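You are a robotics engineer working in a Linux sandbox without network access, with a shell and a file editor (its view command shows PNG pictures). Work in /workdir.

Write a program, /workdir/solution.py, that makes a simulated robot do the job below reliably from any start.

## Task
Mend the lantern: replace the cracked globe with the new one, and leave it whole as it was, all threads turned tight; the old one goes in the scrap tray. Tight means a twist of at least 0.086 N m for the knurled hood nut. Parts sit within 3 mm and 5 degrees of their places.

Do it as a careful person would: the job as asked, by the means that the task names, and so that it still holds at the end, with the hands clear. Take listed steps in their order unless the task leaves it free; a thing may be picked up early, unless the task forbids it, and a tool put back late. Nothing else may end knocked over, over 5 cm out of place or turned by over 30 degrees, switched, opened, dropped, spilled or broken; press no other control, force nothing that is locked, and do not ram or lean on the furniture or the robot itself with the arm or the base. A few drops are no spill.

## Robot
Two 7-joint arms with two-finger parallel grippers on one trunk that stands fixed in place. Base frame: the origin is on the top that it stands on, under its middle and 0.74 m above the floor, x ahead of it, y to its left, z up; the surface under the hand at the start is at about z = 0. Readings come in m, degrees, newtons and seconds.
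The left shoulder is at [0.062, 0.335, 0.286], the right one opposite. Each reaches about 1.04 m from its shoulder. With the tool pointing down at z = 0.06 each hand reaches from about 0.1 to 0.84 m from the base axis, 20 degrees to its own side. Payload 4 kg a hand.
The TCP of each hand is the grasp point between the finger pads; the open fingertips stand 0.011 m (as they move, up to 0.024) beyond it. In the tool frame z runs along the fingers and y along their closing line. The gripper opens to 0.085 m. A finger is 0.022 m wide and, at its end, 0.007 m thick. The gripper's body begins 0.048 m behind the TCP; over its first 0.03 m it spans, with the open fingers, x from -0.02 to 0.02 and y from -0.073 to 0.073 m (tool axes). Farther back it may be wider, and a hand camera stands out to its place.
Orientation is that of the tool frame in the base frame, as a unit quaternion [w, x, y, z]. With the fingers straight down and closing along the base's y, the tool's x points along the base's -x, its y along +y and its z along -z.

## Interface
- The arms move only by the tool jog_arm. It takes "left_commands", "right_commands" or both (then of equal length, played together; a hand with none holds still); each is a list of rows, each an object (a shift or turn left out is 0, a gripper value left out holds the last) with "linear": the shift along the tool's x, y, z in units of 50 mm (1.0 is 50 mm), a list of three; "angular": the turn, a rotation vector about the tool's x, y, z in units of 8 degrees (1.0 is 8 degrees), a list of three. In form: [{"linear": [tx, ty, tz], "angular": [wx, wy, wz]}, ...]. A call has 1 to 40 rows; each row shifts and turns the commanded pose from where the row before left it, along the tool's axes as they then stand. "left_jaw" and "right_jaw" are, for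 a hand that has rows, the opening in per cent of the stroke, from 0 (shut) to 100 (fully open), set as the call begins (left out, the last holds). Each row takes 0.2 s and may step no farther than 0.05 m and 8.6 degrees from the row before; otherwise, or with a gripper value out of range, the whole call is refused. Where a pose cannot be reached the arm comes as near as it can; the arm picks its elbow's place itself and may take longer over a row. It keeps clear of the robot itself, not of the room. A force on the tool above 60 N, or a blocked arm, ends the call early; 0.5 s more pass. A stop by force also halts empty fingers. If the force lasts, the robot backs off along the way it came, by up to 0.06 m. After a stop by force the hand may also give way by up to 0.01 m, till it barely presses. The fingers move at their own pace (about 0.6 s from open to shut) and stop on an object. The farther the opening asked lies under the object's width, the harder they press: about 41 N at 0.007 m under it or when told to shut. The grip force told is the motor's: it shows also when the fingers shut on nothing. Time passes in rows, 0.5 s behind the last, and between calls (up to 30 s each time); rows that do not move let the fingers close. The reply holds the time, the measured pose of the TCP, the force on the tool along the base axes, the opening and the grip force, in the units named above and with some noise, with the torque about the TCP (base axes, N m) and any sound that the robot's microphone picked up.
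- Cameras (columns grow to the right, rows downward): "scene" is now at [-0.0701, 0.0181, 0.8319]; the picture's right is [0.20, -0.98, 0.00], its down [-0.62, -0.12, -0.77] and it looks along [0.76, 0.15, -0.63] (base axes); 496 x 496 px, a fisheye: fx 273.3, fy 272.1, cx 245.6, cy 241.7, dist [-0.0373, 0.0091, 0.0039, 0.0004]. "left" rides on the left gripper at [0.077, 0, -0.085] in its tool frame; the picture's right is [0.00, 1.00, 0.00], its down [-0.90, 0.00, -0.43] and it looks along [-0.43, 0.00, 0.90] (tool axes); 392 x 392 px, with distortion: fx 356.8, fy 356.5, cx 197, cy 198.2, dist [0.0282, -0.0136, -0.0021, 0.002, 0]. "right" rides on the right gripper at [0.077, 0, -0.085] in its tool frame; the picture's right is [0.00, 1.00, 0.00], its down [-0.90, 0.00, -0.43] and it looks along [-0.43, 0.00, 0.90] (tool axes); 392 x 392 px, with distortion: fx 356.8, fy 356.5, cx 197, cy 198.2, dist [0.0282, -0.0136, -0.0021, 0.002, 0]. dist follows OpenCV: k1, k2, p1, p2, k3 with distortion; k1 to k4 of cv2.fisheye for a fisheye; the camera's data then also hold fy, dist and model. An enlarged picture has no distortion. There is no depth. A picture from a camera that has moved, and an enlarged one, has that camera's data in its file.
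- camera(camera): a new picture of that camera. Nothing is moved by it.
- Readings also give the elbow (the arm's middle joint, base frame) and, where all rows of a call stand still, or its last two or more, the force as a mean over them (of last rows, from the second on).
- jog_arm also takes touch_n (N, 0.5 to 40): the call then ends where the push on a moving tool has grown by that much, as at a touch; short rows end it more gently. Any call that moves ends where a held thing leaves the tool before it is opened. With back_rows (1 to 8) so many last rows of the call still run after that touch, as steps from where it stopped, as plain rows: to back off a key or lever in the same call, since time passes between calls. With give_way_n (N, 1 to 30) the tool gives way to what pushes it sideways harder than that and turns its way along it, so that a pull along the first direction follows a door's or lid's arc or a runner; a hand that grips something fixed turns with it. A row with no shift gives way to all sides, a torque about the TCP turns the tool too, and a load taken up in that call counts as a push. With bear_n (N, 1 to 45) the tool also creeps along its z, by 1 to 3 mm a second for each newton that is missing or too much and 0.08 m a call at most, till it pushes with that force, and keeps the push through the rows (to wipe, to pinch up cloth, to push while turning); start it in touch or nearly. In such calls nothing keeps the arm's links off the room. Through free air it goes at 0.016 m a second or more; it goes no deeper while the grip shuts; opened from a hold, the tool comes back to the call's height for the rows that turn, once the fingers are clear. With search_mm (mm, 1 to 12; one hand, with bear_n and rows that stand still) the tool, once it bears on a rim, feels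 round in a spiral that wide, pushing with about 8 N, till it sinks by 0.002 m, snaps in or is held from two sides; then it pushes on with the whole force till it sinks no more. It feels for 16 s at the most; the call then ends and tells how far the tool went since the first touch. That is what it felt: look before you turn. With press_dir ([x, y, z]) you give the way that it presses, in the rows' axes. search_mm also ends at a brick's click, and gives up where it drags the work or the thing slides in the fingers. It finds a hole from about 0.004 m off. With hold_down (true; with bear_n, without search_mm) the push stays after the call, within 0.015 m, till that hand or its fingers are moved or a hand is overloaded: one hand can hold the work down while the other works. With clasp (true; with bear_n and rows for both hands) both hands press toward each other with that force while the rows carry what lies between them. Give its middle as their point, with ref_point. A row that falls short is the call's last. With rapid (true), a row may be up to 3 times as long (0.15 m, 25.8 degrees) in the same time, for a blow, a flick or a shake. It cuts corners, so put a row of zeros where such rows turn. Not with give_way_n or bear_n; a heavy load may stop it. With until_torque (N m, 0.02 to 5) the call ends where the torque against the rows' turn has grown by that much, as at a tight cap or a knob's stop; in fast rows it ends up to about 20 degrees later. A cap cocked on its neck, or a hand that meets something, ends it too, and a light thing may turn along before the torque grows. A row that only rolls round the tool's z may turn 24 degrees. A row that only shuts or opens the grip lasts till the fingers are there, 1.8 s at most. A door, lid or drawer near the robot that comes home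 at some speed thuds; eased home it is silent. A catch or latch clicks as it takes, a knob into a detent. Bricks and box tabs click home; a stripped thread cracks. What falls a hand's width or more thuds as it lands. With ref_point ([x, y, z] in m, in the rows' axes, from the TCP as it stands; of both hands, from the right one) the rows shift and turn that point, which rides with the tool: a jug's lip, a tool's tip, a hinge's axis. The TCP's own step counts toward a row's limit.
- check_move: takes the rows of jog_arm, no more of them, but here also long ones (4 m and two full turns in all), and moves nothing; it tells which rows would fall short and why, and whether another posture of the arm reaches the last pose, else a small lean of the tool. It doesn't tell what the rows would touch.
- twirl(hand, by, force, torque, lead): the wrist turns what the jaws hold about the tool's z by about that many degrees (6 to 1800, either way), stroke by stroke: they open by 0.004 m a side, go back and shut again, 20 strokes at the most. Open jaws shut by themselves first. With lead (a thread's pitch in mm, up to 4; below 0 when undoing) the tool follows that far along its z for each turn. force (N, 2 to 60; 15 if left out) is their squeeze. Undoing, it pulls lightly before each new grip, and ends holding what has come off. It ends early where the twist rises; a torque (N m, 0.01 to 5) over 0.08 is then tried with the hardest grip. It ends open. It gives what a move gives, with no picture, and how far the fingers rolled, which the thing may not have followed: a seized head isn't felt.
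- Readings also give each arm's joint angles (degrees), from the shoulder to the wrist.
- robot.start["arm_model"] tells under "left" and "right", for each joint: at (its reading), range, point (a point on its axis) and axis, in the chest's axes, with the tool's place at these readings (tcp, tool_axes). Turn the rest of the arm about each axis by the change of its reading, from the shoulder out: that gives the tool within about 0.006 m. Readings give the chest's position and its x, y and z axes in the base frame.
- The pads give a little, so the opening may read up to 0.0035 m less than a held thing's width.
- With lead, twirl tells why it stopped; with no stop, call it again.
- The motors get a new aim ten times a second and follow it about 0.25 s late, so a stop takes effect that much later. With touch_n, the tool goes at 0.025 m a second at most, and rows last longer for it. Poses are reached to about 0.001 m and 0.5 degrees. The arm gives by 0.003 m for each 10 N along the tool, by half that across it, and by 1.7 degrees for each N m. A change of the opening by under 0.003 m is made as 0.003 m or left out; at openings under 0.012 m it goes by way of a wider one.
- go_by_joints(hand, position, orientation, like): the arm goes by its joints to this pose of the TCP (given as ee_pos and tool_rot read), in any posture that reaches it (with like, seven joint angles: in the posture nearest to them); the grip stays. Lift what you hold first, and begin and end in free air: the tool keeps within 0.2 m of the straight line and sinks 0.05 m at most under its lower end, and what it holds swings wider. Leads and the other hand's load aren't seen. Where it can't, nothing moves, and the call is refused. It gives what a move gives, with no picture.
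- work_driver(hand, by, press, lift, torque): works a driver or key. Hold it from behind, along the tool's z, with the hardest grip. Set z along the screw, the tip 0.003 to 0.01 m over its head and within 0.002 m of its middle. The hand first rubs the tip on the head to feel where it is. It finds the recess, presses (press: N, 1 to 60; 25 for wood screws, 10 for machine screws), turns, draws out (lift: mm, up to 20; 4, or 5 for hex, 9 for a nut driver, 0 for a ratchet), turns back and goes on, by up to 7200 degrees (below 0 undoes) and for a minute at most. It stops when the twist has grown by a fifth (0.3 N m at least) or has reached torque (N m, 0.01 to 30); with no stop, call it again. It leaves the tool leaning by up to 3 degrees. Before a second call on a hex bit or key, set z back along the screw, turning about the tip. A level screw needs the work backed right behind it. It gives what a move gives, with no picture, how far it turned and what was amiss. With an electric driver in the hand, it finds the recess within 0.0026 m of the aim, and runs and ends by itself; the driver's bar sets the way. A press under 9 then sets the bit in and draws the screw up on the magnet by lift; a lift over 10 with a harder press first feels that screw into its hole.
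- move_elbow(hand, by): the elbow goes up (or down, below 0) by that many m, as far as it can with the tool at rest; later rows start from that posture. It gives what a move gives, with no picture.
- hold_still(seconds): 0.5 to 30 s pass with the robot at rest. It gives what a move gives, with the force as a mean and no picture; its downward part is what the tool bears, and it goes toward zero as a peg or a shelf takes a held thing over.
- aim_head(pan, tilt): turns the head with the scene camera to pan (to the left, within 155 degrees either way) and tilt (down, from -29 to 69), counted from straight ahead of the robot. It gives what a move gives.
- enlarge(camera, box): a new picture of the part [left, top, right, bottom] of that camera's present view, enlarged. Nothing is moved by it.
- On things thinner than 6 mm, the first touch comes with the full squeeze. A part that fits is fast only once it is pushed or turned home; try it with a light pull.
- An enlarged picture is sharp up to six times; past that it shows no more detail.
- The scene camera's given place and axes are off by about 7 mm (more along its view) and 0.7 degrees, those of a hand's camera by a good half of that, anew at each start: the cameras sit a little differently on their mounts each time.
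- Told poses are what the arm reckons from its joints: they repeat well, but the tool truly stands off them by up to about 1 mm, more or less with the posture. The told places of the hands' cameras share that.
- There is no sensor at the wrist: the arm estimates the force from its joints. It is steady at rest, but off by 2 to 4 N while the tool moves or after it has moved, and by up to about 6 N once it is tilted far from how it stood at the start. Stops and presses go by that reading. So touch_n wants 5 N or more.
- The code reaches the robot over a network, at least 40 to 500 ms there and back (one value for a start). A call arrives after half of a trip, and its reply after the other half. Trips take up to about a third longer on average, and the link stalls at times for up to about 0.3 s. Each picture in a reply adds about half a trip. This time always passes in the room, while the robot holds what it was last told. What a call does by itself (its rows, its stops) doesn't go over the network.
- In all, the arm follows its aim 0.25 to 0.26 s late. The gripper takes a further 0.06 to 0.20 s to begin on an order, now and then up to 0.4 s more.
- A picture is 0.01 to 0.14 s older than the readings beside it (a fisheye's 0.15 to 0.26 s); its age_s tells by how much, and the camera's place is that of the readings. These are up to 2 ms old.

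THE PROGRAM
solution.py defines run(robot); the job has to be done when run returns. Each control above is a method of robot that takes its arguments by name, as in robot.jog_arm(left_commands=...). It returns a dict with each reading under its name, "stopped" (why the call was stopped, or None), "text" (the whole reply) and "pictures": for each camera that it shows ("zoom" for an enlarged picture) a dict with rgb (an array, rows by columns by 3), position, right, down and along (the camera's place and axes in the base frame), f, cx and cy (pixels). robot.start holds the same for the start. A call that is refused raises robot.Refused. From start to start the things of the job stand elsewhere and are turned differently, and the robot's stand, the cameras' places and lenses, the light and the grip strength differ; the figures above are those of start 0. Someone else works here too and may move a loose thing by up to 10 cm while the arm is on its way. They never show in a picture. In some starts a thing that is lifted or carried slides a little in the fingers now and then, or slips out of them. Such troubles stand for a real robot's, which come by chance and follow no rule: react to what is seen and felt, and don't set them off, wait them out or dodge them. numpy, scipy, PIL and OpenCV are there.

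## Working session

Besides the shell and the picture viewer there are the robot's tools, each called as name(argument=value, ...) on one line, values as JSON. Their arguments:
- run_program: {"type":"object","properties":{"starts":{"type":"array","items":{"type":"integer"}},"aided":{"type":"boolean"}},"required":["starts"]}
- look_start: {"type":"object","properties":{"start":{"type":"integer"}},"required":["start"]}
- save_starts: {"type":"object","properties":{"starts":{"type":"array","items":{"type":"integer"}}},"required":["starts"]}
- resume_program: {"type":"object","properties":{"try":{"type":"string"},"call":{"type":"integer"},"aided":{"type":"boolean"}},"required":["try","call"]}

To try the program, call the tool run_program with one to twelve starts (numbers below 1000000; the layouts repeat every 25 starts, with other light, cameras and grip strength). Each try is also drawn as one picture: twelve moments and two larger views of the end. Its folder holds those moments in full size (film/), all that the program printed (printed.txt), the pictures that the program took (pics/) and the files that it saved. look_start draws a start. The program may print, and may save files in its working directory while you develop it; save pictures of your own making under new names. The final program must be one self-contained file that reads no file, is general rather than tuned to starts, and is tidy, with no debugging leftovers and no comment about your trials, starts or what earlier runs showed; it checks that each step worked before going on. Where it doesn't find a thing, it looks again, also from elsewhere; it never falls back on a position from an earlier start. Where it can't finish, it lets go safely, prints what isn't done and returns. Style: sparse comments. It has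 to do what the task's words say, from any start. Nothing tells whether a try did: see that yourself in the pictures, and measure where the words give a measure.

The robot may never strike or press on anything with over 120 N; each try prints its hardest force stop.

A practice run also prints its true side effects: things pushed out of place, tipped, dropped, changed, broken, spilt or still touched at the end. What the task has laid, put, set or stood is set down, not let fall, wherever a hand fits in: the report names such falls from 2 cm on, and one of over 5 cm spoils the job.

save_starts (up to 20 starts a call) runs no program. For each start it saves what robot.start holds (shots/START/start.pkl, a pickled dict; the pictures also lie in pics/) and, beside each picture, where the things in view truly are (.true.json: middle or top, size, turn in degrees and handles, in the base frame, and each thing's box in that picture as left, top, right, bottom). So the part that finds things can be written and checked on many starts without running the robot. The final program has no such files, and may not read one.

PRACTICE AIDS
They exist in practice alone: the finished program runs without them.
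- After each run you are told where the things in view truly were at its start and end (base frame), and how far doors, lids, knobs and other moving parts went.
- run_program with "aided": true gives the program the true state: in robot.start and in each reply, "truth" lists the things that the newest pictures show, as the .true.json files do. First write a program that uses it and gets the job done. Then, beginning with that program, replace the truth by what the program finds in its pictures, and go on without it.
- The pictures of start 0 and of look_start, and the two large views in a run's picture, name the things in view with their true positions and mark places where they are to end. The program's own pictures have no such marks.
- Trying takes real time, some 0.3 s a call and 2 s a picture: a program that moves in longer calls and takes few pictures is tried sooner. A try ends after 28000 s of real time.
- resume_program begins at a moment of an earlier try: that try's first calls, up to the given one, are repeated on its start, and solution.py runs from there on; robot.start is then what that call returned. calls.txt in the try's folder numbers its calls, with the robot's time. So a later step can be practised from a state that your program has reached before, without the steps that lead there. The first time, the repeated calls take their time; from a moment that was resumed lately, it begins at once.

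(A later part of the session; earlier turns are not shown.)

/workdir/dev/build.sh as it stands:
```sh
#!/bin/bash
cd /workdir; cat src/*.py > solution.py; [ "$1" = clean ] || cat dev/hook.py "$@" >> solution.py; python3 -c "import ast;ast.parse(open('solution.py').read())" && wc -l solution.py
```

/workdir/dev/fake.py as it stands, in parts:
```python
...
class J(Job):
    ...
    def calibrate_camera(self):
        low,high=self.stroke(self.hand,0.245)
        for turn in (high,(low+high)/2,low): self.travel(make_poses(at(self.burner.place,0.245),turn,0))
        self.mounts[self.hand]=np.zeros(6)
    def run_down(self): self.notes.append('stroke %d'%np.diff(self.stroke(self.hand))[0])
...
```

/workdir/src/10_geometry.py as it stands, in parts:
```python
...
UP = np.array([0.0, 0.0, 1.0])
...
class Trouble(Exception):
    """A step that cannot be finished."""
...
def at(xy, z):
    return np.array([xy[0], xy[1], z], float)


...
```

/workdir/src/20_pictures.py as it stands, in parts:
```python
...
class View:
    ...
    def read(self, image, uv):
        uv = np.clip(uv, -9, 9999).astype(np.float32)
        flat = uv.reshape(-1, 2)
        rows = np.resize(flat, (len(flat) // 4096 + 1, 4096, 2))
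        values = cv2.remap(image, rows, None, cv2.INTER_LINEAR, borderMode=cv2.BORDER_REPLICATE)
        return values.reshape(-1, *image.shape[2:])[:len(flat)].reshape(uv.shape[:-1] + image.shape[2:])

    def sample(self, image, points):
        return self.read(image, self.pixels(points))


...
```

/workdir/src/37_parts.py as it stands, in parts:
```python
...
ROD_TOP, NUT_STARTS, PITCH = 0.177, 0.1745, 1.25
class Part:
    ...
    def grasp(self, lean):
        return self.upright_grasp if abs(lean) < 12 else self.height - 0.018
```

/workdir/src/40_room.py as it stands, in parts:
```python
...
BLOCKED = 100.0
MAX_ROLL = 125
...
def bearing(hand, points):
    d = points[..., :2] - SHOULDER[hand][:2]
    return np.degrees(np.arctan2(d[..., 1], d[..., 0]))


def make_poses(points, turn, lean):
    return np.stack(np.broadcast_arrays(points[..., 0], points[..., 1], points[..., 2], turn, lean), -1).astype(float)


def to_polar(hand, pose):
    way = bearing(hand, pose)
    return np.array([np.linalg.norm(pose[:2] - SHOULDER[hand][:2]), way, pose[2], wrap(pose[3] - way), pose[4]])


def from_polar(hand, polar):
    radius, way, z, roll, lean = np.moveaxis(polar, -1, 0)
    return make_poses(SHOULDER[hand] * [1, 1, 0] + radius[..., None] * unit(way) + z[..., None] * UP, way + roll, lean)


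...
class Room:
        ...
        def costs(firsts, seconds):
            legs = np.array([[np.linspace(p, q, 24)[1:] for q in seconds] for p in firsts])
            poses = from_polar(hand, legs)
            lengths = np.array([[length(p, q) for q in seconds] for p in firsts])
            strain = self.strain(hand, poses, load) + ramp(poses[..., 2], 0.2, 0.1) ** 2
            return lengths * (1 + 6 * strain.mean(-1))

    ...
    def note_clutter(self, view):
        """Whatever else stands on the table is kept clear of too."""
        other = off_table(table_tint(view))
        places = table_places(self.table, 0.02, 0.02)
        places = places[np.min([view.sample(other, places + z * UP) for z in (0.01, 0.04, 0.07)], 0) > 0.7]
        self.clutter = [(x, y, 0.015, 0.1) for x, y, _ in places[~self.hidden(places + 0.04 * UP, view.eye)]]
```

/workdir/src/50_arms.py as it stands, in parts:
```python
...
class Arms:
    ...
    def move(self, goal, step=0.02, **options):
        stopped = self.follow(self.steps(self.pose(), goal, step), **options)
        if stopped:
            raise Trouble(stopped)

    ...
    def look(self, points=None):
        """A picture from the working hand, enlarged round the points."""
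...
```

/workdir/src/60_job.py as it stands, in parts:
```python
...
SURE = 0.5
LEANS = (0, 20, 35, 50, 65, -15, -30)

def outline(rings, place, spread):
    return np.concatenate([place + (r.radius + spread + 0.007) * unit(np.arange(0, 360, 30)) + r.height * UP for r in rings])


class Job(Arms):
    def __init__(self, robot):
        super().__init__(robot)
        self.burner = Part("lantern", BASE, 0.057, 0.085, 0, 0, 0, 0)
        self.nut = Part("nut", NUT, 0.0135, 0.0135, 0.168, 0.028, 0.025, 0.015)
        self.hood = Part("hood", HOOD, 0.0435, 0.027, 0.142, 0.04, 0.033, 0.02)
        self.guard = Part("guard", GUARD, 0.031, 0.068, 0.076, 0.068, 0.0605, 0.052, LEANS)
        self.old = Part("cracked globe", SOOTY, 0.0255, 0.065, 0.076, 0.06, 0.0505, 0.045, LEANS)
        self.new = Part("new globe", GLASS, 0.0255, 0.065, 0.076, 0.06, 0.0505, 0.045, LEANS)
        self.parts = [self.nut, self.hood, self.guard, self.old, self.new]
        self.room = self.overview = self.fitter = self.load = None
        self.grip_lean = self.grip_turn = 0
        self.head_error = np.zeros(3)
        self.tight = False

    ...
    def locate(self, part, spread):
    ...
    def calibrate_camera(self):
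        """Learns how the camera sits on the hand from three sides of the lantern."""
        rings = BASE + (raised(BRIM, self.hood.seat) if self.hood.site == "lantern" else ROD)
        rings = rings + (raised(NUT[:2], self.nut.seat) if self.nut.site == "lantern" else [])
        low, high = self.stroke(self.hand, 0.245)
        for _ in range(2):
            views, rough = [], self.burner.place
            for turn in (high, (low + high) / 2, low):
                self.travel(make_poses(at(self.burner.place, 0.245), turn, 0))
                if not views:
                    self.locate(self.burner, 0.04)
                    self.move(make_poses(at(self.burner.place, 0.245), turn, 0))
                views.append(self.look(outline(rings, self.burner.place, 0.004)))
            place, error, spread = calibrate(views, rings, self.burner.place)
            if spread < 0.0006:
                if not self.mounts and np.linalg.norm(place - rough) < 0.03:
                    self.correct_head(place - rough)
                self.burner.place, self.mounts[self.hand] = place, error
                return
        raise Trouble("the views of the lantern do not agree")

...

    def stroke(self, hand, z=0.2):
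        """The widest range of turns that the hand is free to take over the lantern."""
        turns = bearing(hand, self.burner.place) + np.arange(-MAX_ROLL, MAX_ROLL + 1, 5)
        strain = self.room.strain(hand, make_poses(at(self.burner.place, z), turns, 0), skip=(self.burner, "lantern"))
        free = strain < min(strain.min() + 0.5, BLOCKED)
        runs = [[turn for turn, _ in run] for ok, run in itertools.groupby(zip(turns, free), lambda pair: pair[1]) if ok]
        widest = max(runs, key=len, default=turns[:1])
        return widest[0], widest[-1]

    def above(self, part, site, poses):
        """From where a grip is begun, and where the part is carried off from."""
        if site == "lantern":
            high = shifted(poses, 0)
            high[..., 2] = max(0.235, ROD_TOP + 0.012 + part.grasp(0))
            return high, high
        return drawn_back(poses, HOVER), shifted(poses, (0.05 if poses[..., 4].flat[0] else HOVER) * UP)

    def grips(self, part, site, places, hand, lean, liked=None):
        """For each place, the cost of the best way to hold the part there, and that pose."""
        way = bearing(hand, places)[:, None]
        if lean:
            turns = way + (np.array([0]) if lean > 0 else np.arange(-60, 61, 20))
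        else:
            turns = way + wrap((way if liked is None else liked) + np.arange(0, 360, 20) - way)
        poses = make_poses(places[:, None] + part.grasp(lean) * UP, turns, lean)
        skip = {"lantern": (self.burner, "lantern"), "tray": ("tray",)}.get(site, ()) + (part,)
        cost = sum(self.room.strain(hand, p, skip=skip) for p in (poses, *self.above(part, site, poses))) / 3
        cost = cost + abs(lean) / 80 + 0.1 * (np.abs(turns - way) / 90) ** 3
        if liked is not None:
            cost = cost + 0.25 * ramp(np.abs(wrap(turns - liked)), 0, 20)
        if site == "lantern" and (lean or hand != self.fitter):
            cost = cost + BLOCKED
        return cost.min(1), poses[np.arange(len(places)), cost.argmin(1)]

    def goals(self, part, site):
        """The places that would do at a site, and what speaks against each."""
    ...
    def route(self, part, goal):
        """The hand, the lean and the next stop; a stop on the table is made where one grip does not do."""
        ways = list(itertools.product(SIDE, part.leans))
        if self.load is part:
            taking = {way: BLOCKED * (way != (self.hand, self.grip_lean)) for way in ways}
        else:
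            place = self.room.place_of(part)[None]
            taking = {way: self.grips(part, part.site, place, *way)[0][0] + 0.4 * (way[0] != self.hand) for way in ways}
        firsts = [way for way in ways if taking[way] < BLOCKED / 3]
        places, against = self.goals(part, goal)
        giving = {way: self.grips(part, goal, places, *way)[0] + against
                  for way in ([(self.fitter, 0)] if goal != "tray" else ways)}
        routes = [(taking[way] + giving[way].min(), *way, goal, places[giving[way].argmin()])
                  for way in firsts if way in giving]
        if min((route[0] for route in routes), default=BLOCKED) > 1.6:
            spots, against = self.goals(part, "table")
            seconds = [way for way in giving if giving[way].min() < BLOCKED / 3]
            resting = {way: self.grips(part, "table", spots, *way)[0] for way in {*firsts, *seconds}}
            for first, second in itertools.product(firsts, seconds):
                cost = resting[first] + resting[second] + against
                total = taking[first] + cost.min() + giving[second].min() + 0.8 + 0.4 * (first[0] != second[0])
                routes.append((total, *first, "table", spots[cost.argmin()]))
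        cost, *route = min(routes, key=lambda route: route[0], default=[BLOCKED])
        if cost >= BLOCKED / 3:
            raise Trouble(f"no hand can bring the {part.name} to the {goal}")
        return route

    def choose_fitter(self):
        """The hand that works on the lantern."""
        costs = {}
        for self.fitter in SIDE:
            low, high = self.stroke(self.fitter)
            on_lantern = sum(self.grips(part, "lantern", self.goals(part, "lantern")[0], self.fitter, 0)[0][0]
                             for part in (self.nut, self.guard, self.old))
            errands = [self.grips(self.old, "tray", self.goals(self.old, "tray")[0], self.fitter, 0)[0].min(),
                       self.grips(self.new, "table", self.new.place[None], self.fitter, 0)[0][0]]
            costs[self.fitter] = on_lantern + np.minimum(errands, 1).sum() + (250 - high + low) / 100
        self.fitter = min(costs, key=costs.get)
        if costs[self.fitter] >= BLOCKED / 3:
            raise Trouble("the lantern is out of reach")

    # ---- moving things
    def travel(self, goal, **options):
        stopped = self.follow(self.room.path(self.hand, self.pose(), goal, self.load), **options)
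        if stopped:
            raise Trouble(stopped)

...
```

View /workdir/pics/m.png

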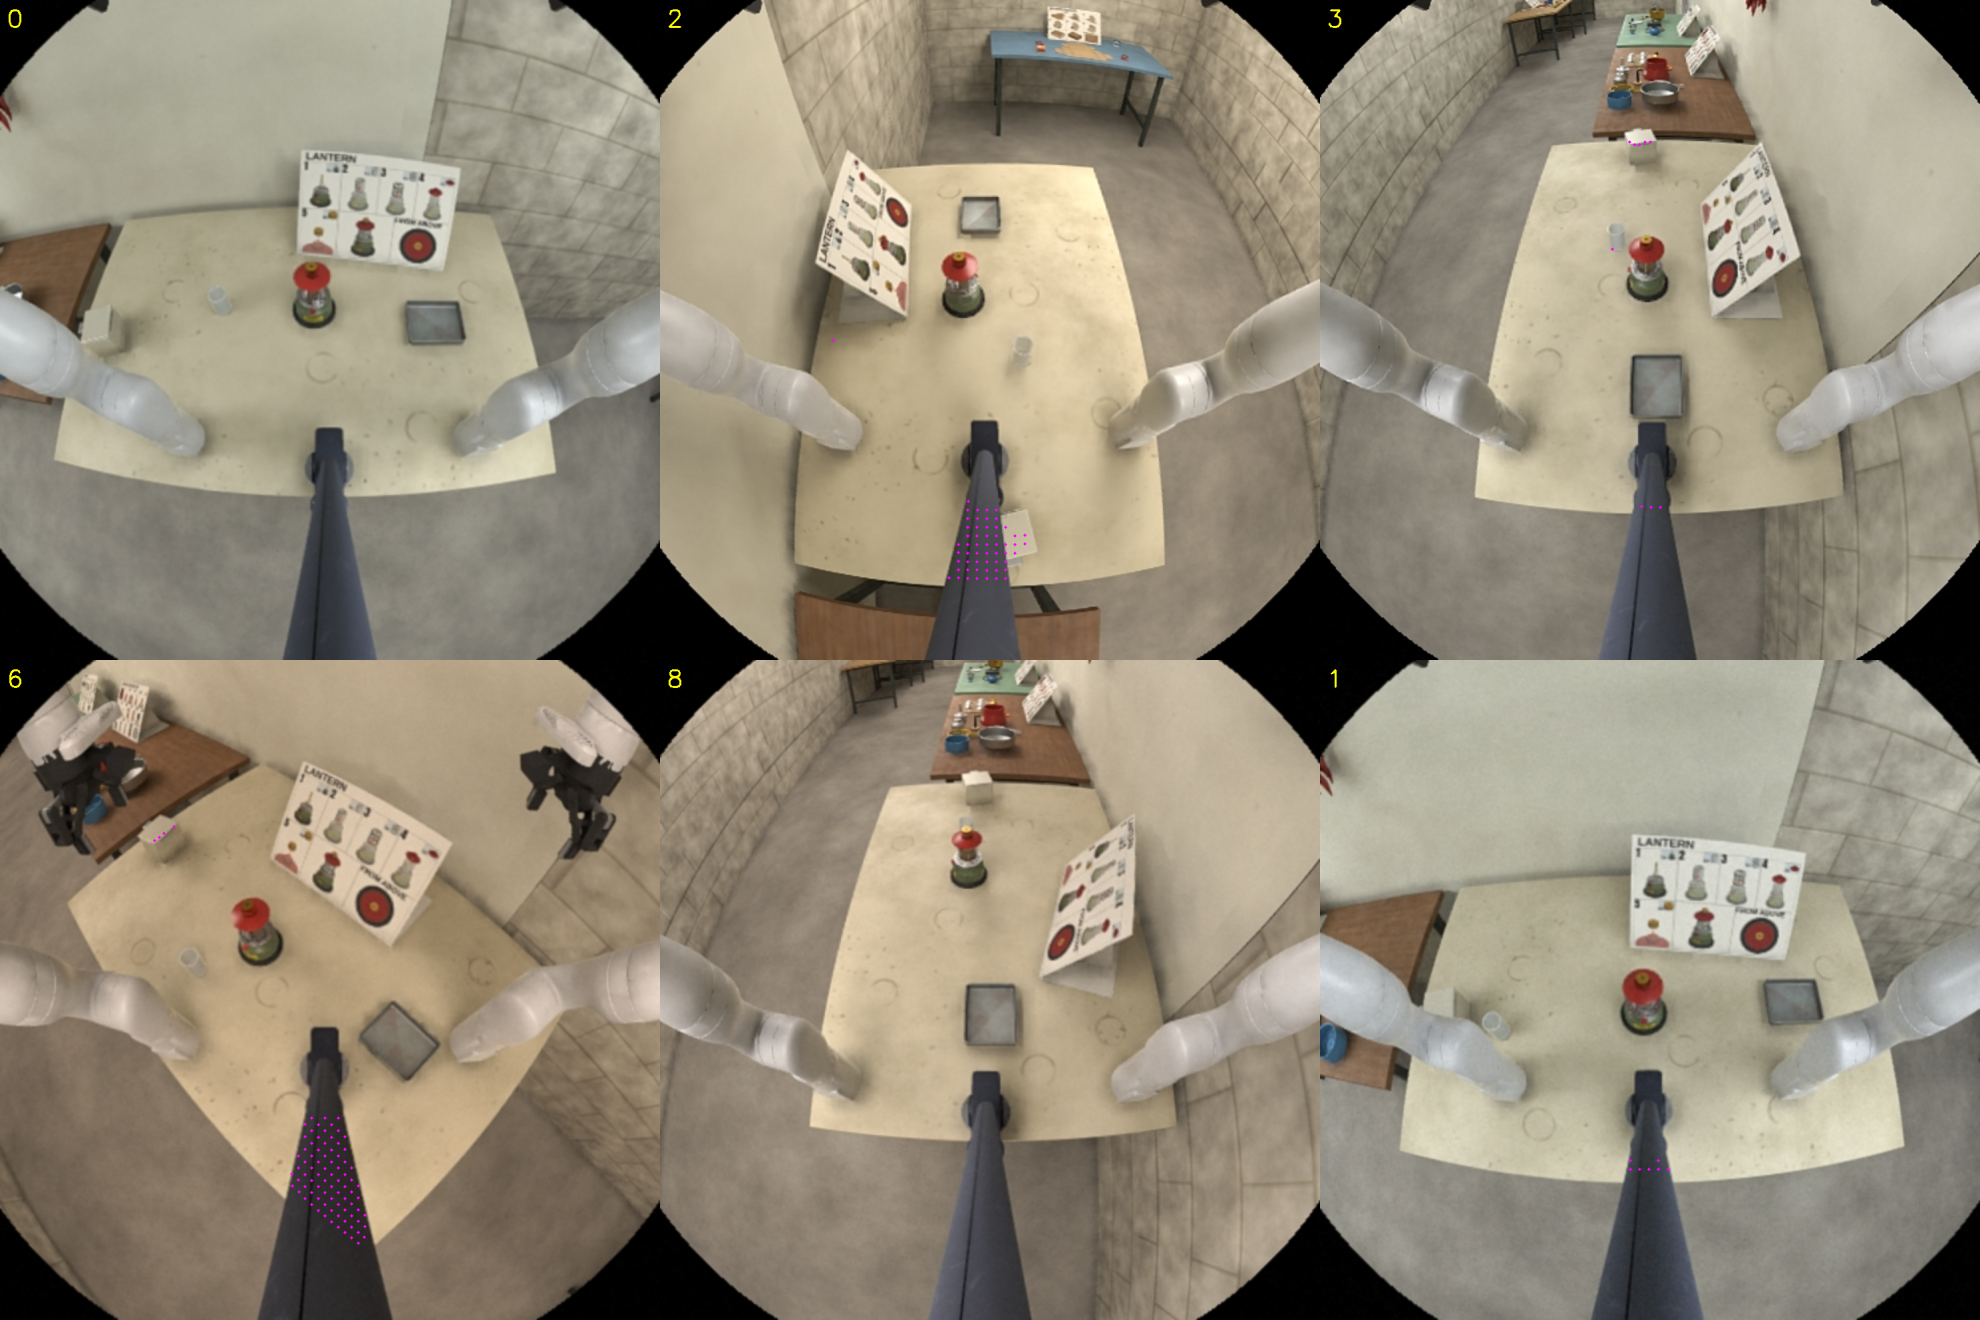

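```bash
cd /workdir && python3 - <<'E'
s=open('src/40_room.py').read()
s=s.replace("""        places = places[np.min([view.sample(other, places + z * UP) for z in (0.01, 0.04, 0.07)], 0) > 0.7]
""","""        places = places[places[:, 0] > 0]
        places = places[np.min([view.sample(other, places + z * UP) for z in (0.01, 0.04, 0.07)], 0) > 0.7]
""")
open('src/40_room.py','w').write(s)
E
(timeout 550 python3 dev/fake.py 0 1 2 3 5 6 7 8 10 > /tmp/a.txt &  timeout 550 python3 dev/fake.py 11 12 13 16 18 20 21 22 23 > /tmp/b.txt; wait); cat /tmp/a.txt /tmp/b.txt
```

```text
0  t 238 cpu 6 clutter 0 L[0.404 0.038] N[0.413 0.283] T[ 0.365 -0.28 ]
    nut:l0>tab[0.28, -0.08] hoo:l0>tab[0.22, 0.07] gua:l0>tab[0.55, 0.19] cra:l0>tra new:l0>lan gua:l0>lan hoo:l0>lan nut:l0>lan stroke 250
1  t 267 cpu 6 clutter 0 L[0.239 0.01 ] N[0.19  0.368] T[ 0.27 -0.37]
    nut:l0>tab[0.18, -0.15] hoo:l0>tab[0.33, 0.18] gua:l0>tab[0.51, 0.18] cra:l0>tra new:l-30>tab[0.39, 0.33] new:l0>lan gua:l0>lan hoo:l0>lan nut:l0>lan stroke 250
2  t 239 cpu 6 clutter 1 L[0.417 0.054] N[ 0.254 -0.088] T[0.695 0.025]
    nut:l0>tab[0.43, -0.12] hoo:l0>tab[0.22, 0.09] gua:l0>tab[0.34, -0.24] cra:l0>tra new:l0>lan gua:l0>lan hoo:l0>lan nut:l0>lan stroke 250
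3  t 238 cpu 7 clutter 6 L[0.469 0.013] N[0.616 0.099] T[ 0.165 -0.02 ]
    nut:l0>tab[0.63, -0.03] hoo:l0>tab[0.45, 0.21] gua:l0>tab[0.3, 0.15] cra:l0>tra new:l0>lan gua:l0>lan hoo:l0>lan nut:l0>lan stroke 250
5  t 238 cpu 6 clutter 0 L[0.674 0.128] N[ 0.657 -0.021] T[ 0.185 -0.005]
    nut:l0>tab[0.65, 0.3] hoo:l0>tab[0.47, 0.11] gua:l0>tab[0.5, 0.29] cra:l0>tra new:l0>lan gua:l0>lan hoo:l0>lan nut:l0>lan stroke 250
6  t 258 cpu 7 clutter 4 L[0.302 0.157] N[0.242 0.313] T[ 0.063 -0.16 ]
    nut:r0>tab[0.25, -0.01] hoo:r0>tab[0.12, 0.16] gua:r0>tab[0.46, 0.24] cra:r0>tab[0.18, 0.05] cra:r-15>tra new:r0>lan gua:r0>lan hoo:r0>lan nut:r0>lan stroke 250
7  t 265 cpu 7 clutter 1 L[ 0.558 -0.001] N[ 0.904 -0.097] T[ 0.185 -0.   ]
    nut:l0>tab[0.68, 0.11] hoo:l0>tab[0.47, 0.17] gua:l0>tab[0.38, 0.02] cra:l0>tra new:l50>tab[0.62, 0.23] new:l0>lan gua:l0>lan hoo:l0>lan nut:l0>lan stroke 250
8  t 12 cpu 3 clutter 0 L[0.683 0.056] N[0.876 0.07 ] T[ 0.24 -0.01]
    FAIL Trouble('the lantern is out of reach')
10  t 263 cpu 6 clutter 0 L[0.503 0.06 ] N[0.892 0.014] T[ 0.185 -0.015]
    nut:l0>tab[0.65, 0.13] hoo:l0>tab[0.53, 0.25] gua:l0>tab[0.35, 0.19] cra:l0>tra new:l35>tab[0.71, 0.25] new:l0>lan gua:l0>lan hoo:l0>lan nut:l0>lan stroke 250
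11  t 240 cpu 6 clutter 0 L[0.233 0.302] N[0.218 0.013] T[ 0.3  -0.32]
    nut:r0>tab[0.3, 0.14] hoo:r0>tab[0.15, 0.14] gua:r0>tab[0.39, 0.26] cra:r0>tra new:r0>lan gua:r0>lan hoo:r0>lan nut:r0>lan stroke 200
12  t 264 cpu 7 clutter 2 L[0.682 0.144] N[ 0.928 -0.041] T[ 0.19  -0.015]
    nut:l0>tab[0.63, -0.03] hoo:l0>tab[0.48, 0.12] gua:l0>tab[0.54, 0.27] cra:l0>tra new:l50>tab[0.51, -0.03] new:l0>lan gua:l0>lan hoo:l0>lan nut:l0>lan stroke 250
13  t 264 cpu 7 clutter 0 L[0.222 0.032] N[0.262 0.358] T[ 0.305 -0.31 ]
    nut:l0>tab[0.24, -0.13] hoo:l0>tab[0.3, 0.2] gua:l0>tab[0.12, -0.13] cra:l0>tra new:l-15>tab[0.45, 0.26] new:l0>lan gua:l0>lan hoo:l0>lan nut:l0>lan stroke 250
16  t 243 cpu 6 clutter 0 L[0.177 0.166] N[0.336 0.355] T[ 0.36  -0.275]
    nut:l0>tab[0.3, 0.04] hoo:l0>tab[0.39, 0.19] gua:l0>tab[0.21, -0.08] cra:l0>tra new:l0>lan gua:l0>lan hoo:l0>lan nut:l0>lan stroke 250
18  t 240 cpu 6 clutter 0 L[0.29  0.238] N[0.405 0.36 ] T[ 0.36 -0.29]
    nut:l0>tab[0.24, 0.08] hoo:l0>tab[0.39, 0.08] gua:l0>tab[0.48, 0.23] cra:l0>tra new:l0>lan gua:l0>lan hoo:l0>lan nut:l0>lan stroke 250
20  t 239 cpu 6 clutter 2 L[ 0.521 -0.057] N[0.478 0.131] T[ 0.18 -0.01]
    nut:l0>tab[0.65, 0.04] hoo:l0>tab[0.65, 0.19] gua:l0>tab[0.38, 0.04] cra:l0>tra new:l0>lan gua:l0>lan hoo:l0>lan nut:l0>lan stroke 250
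21  t 240 cpu 6 clutter 0 L[ 0.393 -0.091] N[0.067 0.133] T[0.715 0.01 ]
    nut:r0>tab[0.53, -0.19] hoo:r0>tab[0.23, 0.02] gua:r0>tab[0.38, -0.28] cra:r0>tra new:r0>lan gua:r0>lan hoo:r0>lan nut:r0>lan stroke 250
22  t 275 cpu 6 clutter 2 L[ 0.681 -0.123] N[ 0.858 -0.113] T[0.519 0.042]
    nut:r0>tab[0.68, -0.3] hoo:r0>tab[0.41, 0.22] gua:r0>tab[0.29, 0.07] cra:r0>tra new:r35>tab[0.23, 0.22] new:r0>lan gua:r0>lan hoo:r0>lan nut:r0>lan stroke 250
23  t 238 cpu 5 clutter 4 L[ 0.38 -0.13] N[ 0.182 -0.032] T[0.715 0.005]
    nut:l0>tab[0.29, -0.28] hoo:l0>tab[0.18, -0.19] gua:l0>tab[0.54, -0.1] cra:l0>tra new:l0>lan gua:l0>lan hoo:l0>lan nut:l0>lan stroke 250
```

```bash
cd /workdir && grep -l twirl runs/*/calls.txt; for r in 007 008 009 010 011 013 014 017 018; do echo == $r; grep -i -A1 'twirl\|strokes' runs/${r}_start0/printed.txt | cut -c1-330 | head -8; done
```

```text
runs/004_start0/calls.txt
runs/006_start0/calls.txt
runs/007_start0/calls.txt
runs/008_start0/calls.txt
runs/011_start0/calls.txt
runs/013_start0/calls.txt
runs/014_start0/calls.txt
== 007
== 008
   time: 36.9 | ee_pos: [0.4038, 0.0382, 0.1938] | tool_rot: [0.0, 0.989, 0.149, 0.002] | mean force: [-0.51, 0.74, -1.73] | ft_torque: [-0.16, -0.16, 0.08] | finger_gap: 0.0379 | grip_force: 0.0 | joint angles: [62.9, 27.5, 33.1, 96.5, -16.5, 60.7, -41.8] | fingers rolled: 1.0 | strokes: 2 | stopped: the twist at the wrist rose
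   T burner [0.404, 0.038, 0.089] y-91.0 t0; nut [0.404, 0.038, 0.175] y-95.0 t0
--
   time: 50.2 | ee_pos: [0.4043, 0.0381, 0.1938] | tool_rot: [-0.001, 0.987, 0.159, -0.002] | mean force: [1.86, -0.41, -0.52] | ft_torque: [-0.07, 0.19, -0.04] | finger_gap: 0.0379 | grip_force: 0.0 | joint angles: [62.3, 27.8, 32.7, 96.0, -16.7, 61.4, -42.7] | fingers rolled: 0.0 | strokes: 2 | stopped: the twist at the wrist 
   T burner [0.404, 0.038, 0.089] y-91.0 t0; nut [0.404, 0.038, 0.175] y-95.0 t0
--
   time: 63.3 | ee_pos: [0.404, 0.038, 0.1942] | tool_rot: [-0.001, 0.988, 0.153, 0.002] | mean force: [-0.16, 1.09, -3.34] | ft_torque: [-0.25, -0.11, 0.01] | finger_gap: 0.0379 | grip_force: 0.1 | joint angles: [62.3, 27.4, 32.3, 96.4, -16.1, 60.8, -42.7] | fingers rolled: 1.0 | strokes: 2 | stopped: the twist at the wrist ros
   T burner [0.404, 0.038, 0.089] y-91.0 t0; nut [0.404, 0.038, 0.175] y-95.0 t0
== 009
== 010
== 011
   time: 18.9 | ee_pos: [0.4027, 0.0368, 0.1956] | tool_rot: [-0.001, 0.825, 0.566, 0.0] | mean force: [-0.44, -0.22, -1.15] | ft_torque: [-0.06, -0.08, 0.05] | finger_gap: 0.0391 | grip_force: 0.1 | joint angles: [69.2, 29.6, 43.3, 96.2, -22.2, 63.3, -88.3] | fingers rolled: -220.0 | strokes: 2
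   T burner [0.404, 0.038, 0.089] y-91.0 t0; nut [0.404, 0.038, 0.176] y137.0 t0
--
   time: 39.0 | ee_pos: [0.4029, 0.0376, 0.1967] | tool_rot: [0.001, 0.824, 0.566, -0.001] | mean force: [-0.02, 0.45, -2.12] | ft_torque: [-0.15, 0.0, -0.02] | finger_gap: 0.0379 | grip_force: 0.1 | joint angles: [65.2, 28.0, 36.9, 96.3, -18.7, 62.0, -91.6] | fingers rolled: -220.0 | strokes: 2
   T burner [0.404, 0.038, 0.089] y-91.0 t0; nut [0.404, 0.038, 0.176] y2.0 t0
--
   time: 59.1 | ee_pos: [0.4035, 0.0386, 0.1978] | tool_rot: [0.0, 0.821, 0.571, 0.0] | mean force: [-0.19, 0.33, -2.98] | ft_torque: [-0.09, -0.06, -0.02] | finger_gap: 0.0379 | grip_force: 0.1 | joint angles: [62.3, 27.1, 32.5, 96.1, -16.2, 61.4, -94.4] | fingers rolled: -220.0 | strokes: 2
   T burner [0.404, 0.038, 0.089] y-91.0 t0; nut [0.404, 0.038, 0.177] y-133.0 t0
== 013
== 014
437.0 [0.4033, 0.0393, 0.2041] [0.4, -0.5, -1.4] [-0.08, -0.01, 0.04] 0.0379 89.6 strokes: 2
   T burner [0.405, 0.036, 0.089] y-91.0 t0; nut [0.398, 0.049, 0.181] y-144.0 t90
454.5 [0.4135, 0.0408, 0.208] [4.3, -0.8, 0.5] [-0.45, 0.12, 0.05] 0.0221 91.7 strokes: 2
   T burner [0.405, 0.036, 0.089] y-91.0 t0; nut [0.416, 0.036, 0.183] y42.0 t53
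== 017
== 018
```

```bash
cd /workdir && cut -c1-420 runs/011_start0/printed.txt | grep -v '^ *T ' | sed -n 1,24p; echo; cut -c1-200 runs/011_start0/calls.txt | sed -n 1,24p; cut -c1-420 runs/008_start0/printed.txt | tail -22
```

```text
right mv [ 0.2  -0.55  0.4 ] err [-0.2 -0.3 -0.3] [-0.1   0.05 -0.05]  [0.0, 1.5, -0.5] 0.0852 [11, -16, 50, 98, 12, 93, 169] []
left mv [0.404 0.038 0.25 ] err [ 0.7  0.3 -0.1] [-0.06  0.22  0.04]  [-0.1, 0.7, -1.0] 0.0424 [37, 22, -4, 89, 2, 68, 109] []
left mv [0.404 0.038 0.195] err [0.7 0.8 0.4] [-0.06  0.22  0.04]  [-1.3, -0.1, -1.3] 0.0424 [36, 26, -5, 95, 2, 59, 109] []
   time: 18.9 | ee_pos: [0.4027, 0.0368, 0.1956] | tool_rot: [-0.001, 0.825, 0.566, 0.0] | mean force: [-0.44, -0.22, -1.15] | ft_torque: [-0.06, -0.08, 0.05] | finger_gap: 0.0391 | grip_force: 0.1 | joint angles: [69.2, 29.6, 43.3, 96.2, -22.2, 63.3, -88.3] | fingers rolled: -220.0 | strokes: 2
left mv [0.404  0.038  0.1956] err [-0.1 -0.2  0.8] [ 0.17 -0.19  0.16]  [-0.9, -0.3, -0.8] 0.0391 [32, 26, -12, 95, 6, 60, 105] []
   time: 39.0 | ee_pos: [0.4029, 0.0376, 0.1967] | tool_rot: [0.001, 0.824, 0.566, -0.001] | mean force: [-0.02, 0.45, -2.12] | ft_torque: [-0.15, 0.0, -0.02] | finger_gap: 0.0379 | grip_force: 0.1 | joint angles: [65.2, 28.0, 36.9, 96.3, -18.7, 62.0, -91.6] | fingers rolled: -220.0 | strokes: 2
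left mv [0.404  0.038  0.1967] err [-1.  -0.6  0.3] [0.   0.   0.41]  [-0.3, 0.0, -1.4] 0.0379 [29, 27, -17, 95, 9, 60, 102] []
   time: 59.1 | ee_pos: [0.4035, 0.0386, 0.1978] | tool_rot: [0.0, 0.821, 0.571, 0.0] | mean force: [-0.19, 0.33, -2.98] | ft_torque: [-0.09, -0.06, -0.02] | finger_gap: 0.0379 | grip_force: 0.1 | joint angles: [62.3, 27.1, 32.5, 96.1, -16.2, 61.4, -94.4] | fingers rolled: -220.0 | strokes: 2
left mv [0.404  0.038  0.1978] err [-0.3  0.6 -0.1] [-0.19 -0.17  0.04]  [-1.1, 0.8, -1.8] 0.0379 [25, 27, -22, 95, 11, 60, 100] []
   time: 79.1 | ee_pos: [0.403, 0.0375, 0.1984] | tool_rot: [-0.001, 0.822, 0.569, 0.001] | mean force: [-0.89, 1.84, -1.04] | ft_torque: [-0.36, -0.19, -0.01] | finger_gap: 0.0379 | grip_force: 0.2 | joint angles: [59.5, 26.6, 27.9, 95.7, -13.6, 61.2, -96.9] | fingers rolled: -220.0 | strokes: 2
left mv [0.404  0.038  0.1984] err [-1.3 -0.4 -0.1] [-0.19 -0.17 -0.07]  [-0.7, 0.9, -1.5] 0.0379 [22, 28, -26, 95, 14, 61, 98] []
   time: 98.8 | ee_pos: [0.4034, 0.0387, 0.1991] | tool_rot: [-0.002, 0.824, 0.566, 0.001] | mean force: [-1.09, -0.38, -1.8] | ft_torque: [0.17, -0.2, 0.03] | finger_gap: 0.0379 | grip_force: 0.1 | joint angles: [57.1, 26.1, 24.5, 95.6, -11.9, 61.0, -98.0] | fingers rolled: -220.0 | strokes: 2
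left mv [0.404  0.038  0.1991] err [-0.1  1.2  0.3] [ 0.17 -0.19  0.27]  [0.0, -0.2, -1.6] 0.0379 [21, 28, -29, 94, 15, 62, 96] []
   time: 118.7 | ee_pos: [0.403, 0.037, 0.2] | tool_rot: [0.0, 0.823, 0.569, -0.001] | mean force: [0.9, -1.11, -1.3] | ft_torque: [0.14, 0.14, 0.01] | finger_gap: 0.0379 | grip_force: 0.1 | joint angles: [55.5, 25.8, 22.0, 95.5, -10.8, 60.9, -99.4] | fingers rolled: -220.0 | strokes: 2
left mv [0.404 0.038 0.2  ] err [-1.3 -0.5 -0.8] [ 0.05  0.25 -0.18]  [1.2, 1.4, -2.7] 0.0379 [19, 29, -31, 94, 16, 62, 96] []
   time: 138.7 | ee_pos: [0.4035, 0.0388, 0.2012] | tool_rot: [0.0, 0.824, 0.566, -0.001] | mean force: [1.42, -0.04, -2.42] | ft_torque: [-0.08, 0.14, -0.05] | finger_gap: 0.0379 | grip_force: 0.1 | joint angles: [53.9, 25.4, 20.1, 95.4, -9.8, 60.9, -99.9] | fingers rolled: -220.0 | strokes: 2
left mv [0.404  0.038  0.2012] err [-0.2  1.2  0. ] [ 0.14 -0.08  0.16]  [-0.3, -0.3, -2.8] 0.0379 [18, 29, -34, 94, 18, 62, 94] []
   time: 158.8 | ee_pos: [0.4029, 0.0372, 0.2022] | tool_rot: [-0.001, 0.822, 0.569, -0.002] | mean force: [1.2, 0.94, -2.84] | ft_torque: [-0.2, 0.03, 0.06] | finger_gap: 0.0379 | grip_force: 0.0 | joint angles: [52.5, 25.4, 17.7, 95.0, -8.7, 61.1, -101.5] | fingers rolled: -220.0 | strokes: 2
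left mv [0.404  0.038  0.2022] err [-0.8 -1.3  0. ] [ 0.22  0.06 -0.21]  [2.4, 0.6, -0.1] 0.0379 [16, 30, -36, 94, 19, 63, 93] []
   time: 178.8 | ee_pos: [0.4035, 0.0389, 0.2022] | tool_rot: [-0.001, 0.825, 0.565, 0.0] | mean force: [-0.76, -0.44, -2.41] | ft_torque: [-0.06, -0.24, 0.02] | finger_gap: 0.0379 | grip_force: 0.2 | joint angles: [51.1, 25.2, 15.9, 95.1, -7.7, 60.9, -101.8] | fingers rolled: -220.0 | strokes: 2
left mv [0.404  0.038  0.2022] err [ 0.   0.6 -0.2] [-0.11 -0.03 -0.07]  [-1.0, -1.0, -1.6] 0.0379 [15, 30, -38, 94, 20, 63, 92] []
   time: 196.6 | ee_pos: [0.4027, 0.0368, 0.2077] | tool_rot: [-0.001, 0.823, 0.568, 0.002] | ft_torque: [-0.03, -0.24, -0.07] | finger_gap: 0.0252 | grip_force: 41.0 | joint angles: [50.8, 24.8, 14.9, 94.5, -6.8, 61.7, -103.2] | fingers rolled: -220.0 | strokes: 2 | stopped: it has come off its thread and is still held
left mv [0.404 0.038 0.23 ] err [ 0.5 -0.4  0.3] [ 0.22 -0.12  0.  ]  [0.8, 0.8, -1.1] 0.0252 [51, 24, 15, 92, -6, 66, -103] []
left mv [0.404 0.038 0.23 ] err [0.4 0.  0.3] [ 0.1  -0.06  0.3 ]  [0.1, 0.8, -1.8] 0.0252 [30, 24, -14, 91, 6, 66, 14] []

1 3.1 s jog_arm
2 5.1 s jog_arm
3 6.1 s jog_arm
4 18.9 s twirl
5 19.1 s camera
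6 26.2 s jog_arm
7 39.0 s twirl
8 39.1 s camera
9 46.3 s jog_arm
10 59.1 s twirl
11 59.3 s camera
12 66.4 s jog_arm
13 79.1 s twirl
14 79.3 s camera
15 86.4 s jog_arm
16 98.8 s twirl
17 99.0 s camera
18 106.1 s jog_arm
19 118.7 s twirl
20 118.9 s camera
21 126.0 s jog_arm
22 138.7 s twirl
23 138.9 s camera
24 146.0 s jog_arm
   T burner [0.404, 0.038, 0.089] y-91.0 t0; nut [0.404, 0.038, 0.175] y-95.0 t0
left mv [0.404 0.038 0.194] err [-0.2  0.2 -0.2] [ 0.06 -0.34 -0.39]  [0.4, 0.3, -0.6] 0.0379 [63, 28, 34, 97, -17, 61, -43] []
0.08
   time: 50.2 | ee_pos: [0.4043, 0.0381, 0.1938] | tool_rot: [-0.001, 0.987, 0.159, -0.002] | mean force: [1.86, -0.41, -0.52] | ft_torque: [-0.07, 0.19, -0.04] | finger_gap: 0.0379 | grip_force: 0.0 | joint angles: [62.3, 27.8, 32.7, 96.0, -16.7, 61.4, -42.7] | fingers rolled: 0.0 | strokes: 2 | stopped: the twist at the wrist rose to the torque asked for
   T burner [0.404, 0.038, 0.089] y-91.0 t0; nut [0.404, 0.038, 0.175] y-95.0 t0
left mv [0.404 0.038 0.194] err [ 0.3  0.1 -0.1] [0.08 0.24 0.31]  [1.1, -0.9, -1.1] 0.0379 [62, 28, 33, 96, -17, 61, -44] []
0.1
   time: 63.3 | ee_pos: [0.404, 0.038, 0.1942] | tool_rot: [-0.001, 0.988, 0.153, 0.002] | mean force: [-0.16, 1.09, -3.34] | ft_torque: [-0.25, -0.11, 0.01] | finger_gap: 0.0379 | grip_force: 0.1 | joint angles: [62.3, 27.4, 32.3, 96.4, -16.1, 60.8, -42.7] | fingers rolled: 1.0 | strokes: 2 | stopped: the twist at the wrist rose to the torque asked for
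   T burner [0.404, 0.038, 0.089] y-91.0 t0; nut [0.404, 0.038, 0.175] y-95.0 t0
left mv [0.404 0.038 0.194] err [-0.1 -0.1  0.2] [ 0.15 -0.21  0.08]  [0.8, -0.7, -1.3] 0.0379 [63, 28, 33, 96, -16, 61, -44] []
0.13
   time: 76.7 | ee_pos: [0.4038, 0.038, 0.1937] | tool_rot: [0.0, 0.988, 0.154, -0.002] | mean force: [-0.64, 1.28, -1.56] | ft_torque: [-0.28, -0.2, 0.01] | finger_gap: 0.0379 | grip_force: 0.1 | joint angles: [61.6, 27.4, 31.6, 96.3, -16.2, 61.0, -42.6] | fingers rolled: 2.0 | strokes: 2 | stopped: the twist at the wrist rose to the torque asked for
   T burner [0.404, 0.038, 0.089] y-91.0 t0; nut [0.404, 0.038, 0.175] y-95.0 t0
left mv [0.404 0.038 0.194] err [-0.1  0.  -0.2] [-0.04  0.23  0.08]  [-1.1, 0.1, -2.7] 0.0379 [62, 28, 32, 96, -16, 61, -44] []
0.17
   time: 90.2 | ee_pos: [0.4041, 0.038, 0.1945] | tool_rot: [-0.002, 0.994, 0.111, 0.002] | mean force: [0.63, 0.65, -2.5] | ft_torque: [-0.23, 0.03, 0.06] | finger_gap: 0.0379 | grip_force: 0.0 | joint angles: [60.9, 27.1, 30.0, 96.3, -14.7, 60.6, -39.2] | fingers rolled: 1.0 | strokes: 2 | stopped: the twist at the wrist rose to the torque asked for
   T burner [0.404, 0.038, 0.089] y-101.0 t0; nut [0.404, 0.038, 0.175] y-99.0 t0
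left mv [0.404 0.038 0.194] err [-0.1  0.1  0.1] [ 0.06 -0.34  0.2 ]  [0.6, 0.0, -1.9] 0.0379 [62, 27, 31, 97, -16, 60, -45] []
0.25
   time: 104.3 | ee_pos: [0.4043, 0.0379, 0.1939] | tool_rot: [0.001, 1.0, 0.003, -0.002] | mean force: [0.69, 0.87, -1.29] | ft_torque: [-0.12, -0.05, 0.03] | finger_gap: 0.0391 | grip_force: 0.0 | joint angles: [57.7, 26.7, 25.7, 96.0, -13.2, 60.4, -28.0] | fingers rolled: 10.0 | strokes: 2 | stopped: the twist at the wrist rose to the torque asked for
   T burner [0.404, 0.038, 0.089] y-101.0 t0; nut [0.404, 0.038, 0.175] y-113.0 t0
left mv [0.404 0.038 0.194] err [-0.1 -0.2  0.1] [-0.24  0.08 -0.39]  [0.4, 0.5, -1.3] 0.0391 [60, 27, 30, 96, -15, 61, -44] []
```

```bash
cd /workdir && python3 - <<'E'
s=open('src/60_job.py').read()
def rep(a,b,n=1):
    global s
    assert s.count(a)>=1,a
    s=s.replace(a,b)
rep("LEANS = (0, 20, 35, 50, 65, -15, -30)","UPRIGHT = (0, 6)\nLEANS = UPRIGHT + (20, 35, 50, 65, -15, -30)")
rep('0.142, 0.04, 0.033, 0.02)','0.142, 0.04, 0.033, 0.02, UPRIGHT)')
rep("high[..., 2] = max(0.235, ROD_TOP + 0.012 + part.grasp(0))","high[..., 2] = max(0.22, ROD_TOP + 0.012 + part.grasp(0))")
rep('''if site == "lantern" and (lean or hand != self.fitter):''','''if site == "lantern" and (lean not in UPRIGHT or hand != self.fitter):''')
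rep('''                  for way in ([(self.fitter, 0)] if goal != "tray" else ways)}''','''                  for way in ways if goal == "tray" or way[0] == self.fitter and way[1] in UPRIGHT}''')
rep('''            on_lantern = sum(self.grips(part, "lantern", self.goals(part, "lantern")[0], self.fitter, 0)[0][0]
                             for part in (self.nut, self.guard, self.old))
''','''            on_lantern = sum(min(self.grips(part, "lantern", self.goals(part, "lantern")[0], self.fitter, lean)[0][0]
                                 for lean in part.leans[:2]) for part in (self.nut, self.guard, self.old))
''')
rep('''(250 - high + low) / 100
        self.fitter = min(costs, key=costs.get)
        if costs[self.fitter] >= BLOCKED / 3:
            raise Trouble("the lantern is out of reach")
''','''(250 - high + low) / 100
            costs[self.fitter] += 10 * max(to_polar(self.fitter, np.r_[self.burner.place, 0, 0])[0] - 0.66, 0)
        self.fitter = min(costs, key=costs.get)
''')
rep('''        low, high = self.stroke(self.hand, 0.245)
        for _ in range(2):
            views, rough = [], self.burner.place
            for turn in (high, (low + high) / 2, low):
                self.travel(make_poses(at(self.burner.place, 0.245), turn, 0))
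                if not views:
                    self.locate(self.burner, 0.04)
                    self.move(make_poses(at(self.burner.place, 0.245), turn, 0))
                views.append(self.look(outline(rings, self.burner.place, 0.004)))
''','''        rough = self.burner.place
        self.travel(self.lookout())
        self.locate(self.burner, 0.04)
        for _ in range(2):
            views, pose = [], self.lookout()
            low, high = self.stroke(self.hand, pose[:3])
            for turn in ((low + high) / 2, high, low):
                self.travel(make_poses(pose, turn, 0))
                views.append(self.look(outline(rings, self.burner.place, 0.004)))
''')
rep('''    def stroke(self, hand, z=0.2):
        """The widest range of turns that the hand is free to take over the lantern."""
        turns = bearing(hand, self.burner.place) + np.arange(-MAX_ROLL, MAX_ROLL + 1, 5)
        strain = self.room.strain(hand, make_poses(at(self.burner.place, z), turns, 0), skip=(self.burner, "lantern"))
''','''    def lookout(self):
        """A pose over the lantern, or as near to that as is easily reached."""
        radius, way, *_ = to_polar(self.hand, np.r_[self.burner.place, 0, 0])
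        point = from_polar(self.hand, np.array([min(radius, 0.66), way, 0.24, 0, 0]))[:3]
        return make_poses(point, np.mean(self.stroke(self.hand, point)), 0)

    def stroke(self, hand, point=None):
        """The widest range of turns that the hand is free to take over the lantern."""
        point = at(self.burner.place, 0.2) if point is None else point
        turns = bearing(hand, point) + np.arange(-MAX_ROLL, MAX_ROLL + 1, 5)
        strain = self.room.strain(hand, make_poses(point, turns, 0), skip=(self.burner, "lantern"))
''')
open('src/60_job.py','w').write(s)
s=open('dev/fake.py').read()
rep('''        low,high=self.stroke(self.hand,0.245)
        for turn in (high,(low+high)/2,low): self.travel(make_poses(at(self.burner.place,0.245),turn,0))
''','''        pose=self.lookout(); self.travel(pose); low,high=self.stroke(self.hand,pose[:3])
        for turn in ((low+high)/2,high,low): self.travel(make_poses(pose,turn,0))
''')
open('dev/fake.py','w').write(s)
E
(timeout 550 python3 dev/fake.py 0 8 5 > /tmp/a.txt &  timeout 550 python3 dev/fake.py 11 12 22 > /tmp/b.txt; wait); cat /tmp/a.txt /tmp/b.txt; dev/build.sh
```

```text
0  t 239 cpu 6 clutter 0 L[0.404 0.038] N[0.413 0.283] T[ 0.365 -0.28 ]
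    nut:l0>tab[0.28, -0.08] hoo:l0>tab[0.22, 0.07] gua:l0>tab[0.55, 0.19] cra:l0>tra new:l0>lan gua:l0>lan hoo:l0>lan nut:l0>lan stroke 250
8  t 258 cpu 6 clutter 0 L[0.683 0.056] N[0.876 0.07 ] T[ 0.24 -0.01]
    nut:l0>tab[0.5, 0.06] hoo:l6>tab[0.74, 0.24] gua:l6>tab[0.56, 0.21] cra:l6>tra new:l35>tab[0.56, -0.06] new:l6>lan gua:l6>lan hoo:l6>lan nut:l0>lan stroke 250
5  t 239 cpu 6 clutter 0 L[0.674 0.128] N[ 0.657 -0.021] T[ 0.185 -0.005]
    nut:l0>tab[0.65, 0.3] hoo:l0>tab[0.47, 0.11] gua:l0>tab[0.5, 0.29] cra:l0>tra new:l0>lan gua:l0>lan hoo:l0>lan nut:l0>lan stroke 250
11  t 237 cpu 6 clutter 0 L[0.233 0.302] N[0.218 0.013] T[ 0.3  -0.32]
    nut:r0>tab[0.3, 0.14] hoo:r0>tab[0.15, 0.14] gua:r6>tab[0.42, 0.29] cra:r0>tra new:r0>lan gua:r6>lan hoo:r0>lan nut:r0>lan stroke 200
12  t 265 cpu 7 clutter 2 L[0.682 0.144] N[ 0.928 -0.041] T[ 0.19  -0.015]
    nut:l0>tab[0.63, -0.03] hoo:l0>tab[0.48, 0.12] gua:l0>tab[0.54, 0.27] cra:l0>tra new:l50>tab[0.51, -0.03] new:l0>lan gua:l0>lan hoo:l0>lan nut:l0>lan stroke 250
22  t 268 cpu 7 clutter 2 L[ 0.681 -0.123] N[ 0.858 -0.113] T[0.519 0.042]
    nut:r0>tab[0.68, -0.3] hoo:r0>tab[0.41, 0.22] gua:r6>tab[0.79, -0.33] cra:r0>tra new:r35>tab[0.26, 0.13] new:r0>lan gua:r6>lan hoo:r0>lan nut:r0>lan stroke 250
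1248 solution.py
```

```bash
cd /workdir && dev/build.sh && ls runs | tail -3
```

```text
1248 solution.py
016_start122
017_start0
018_start0
```

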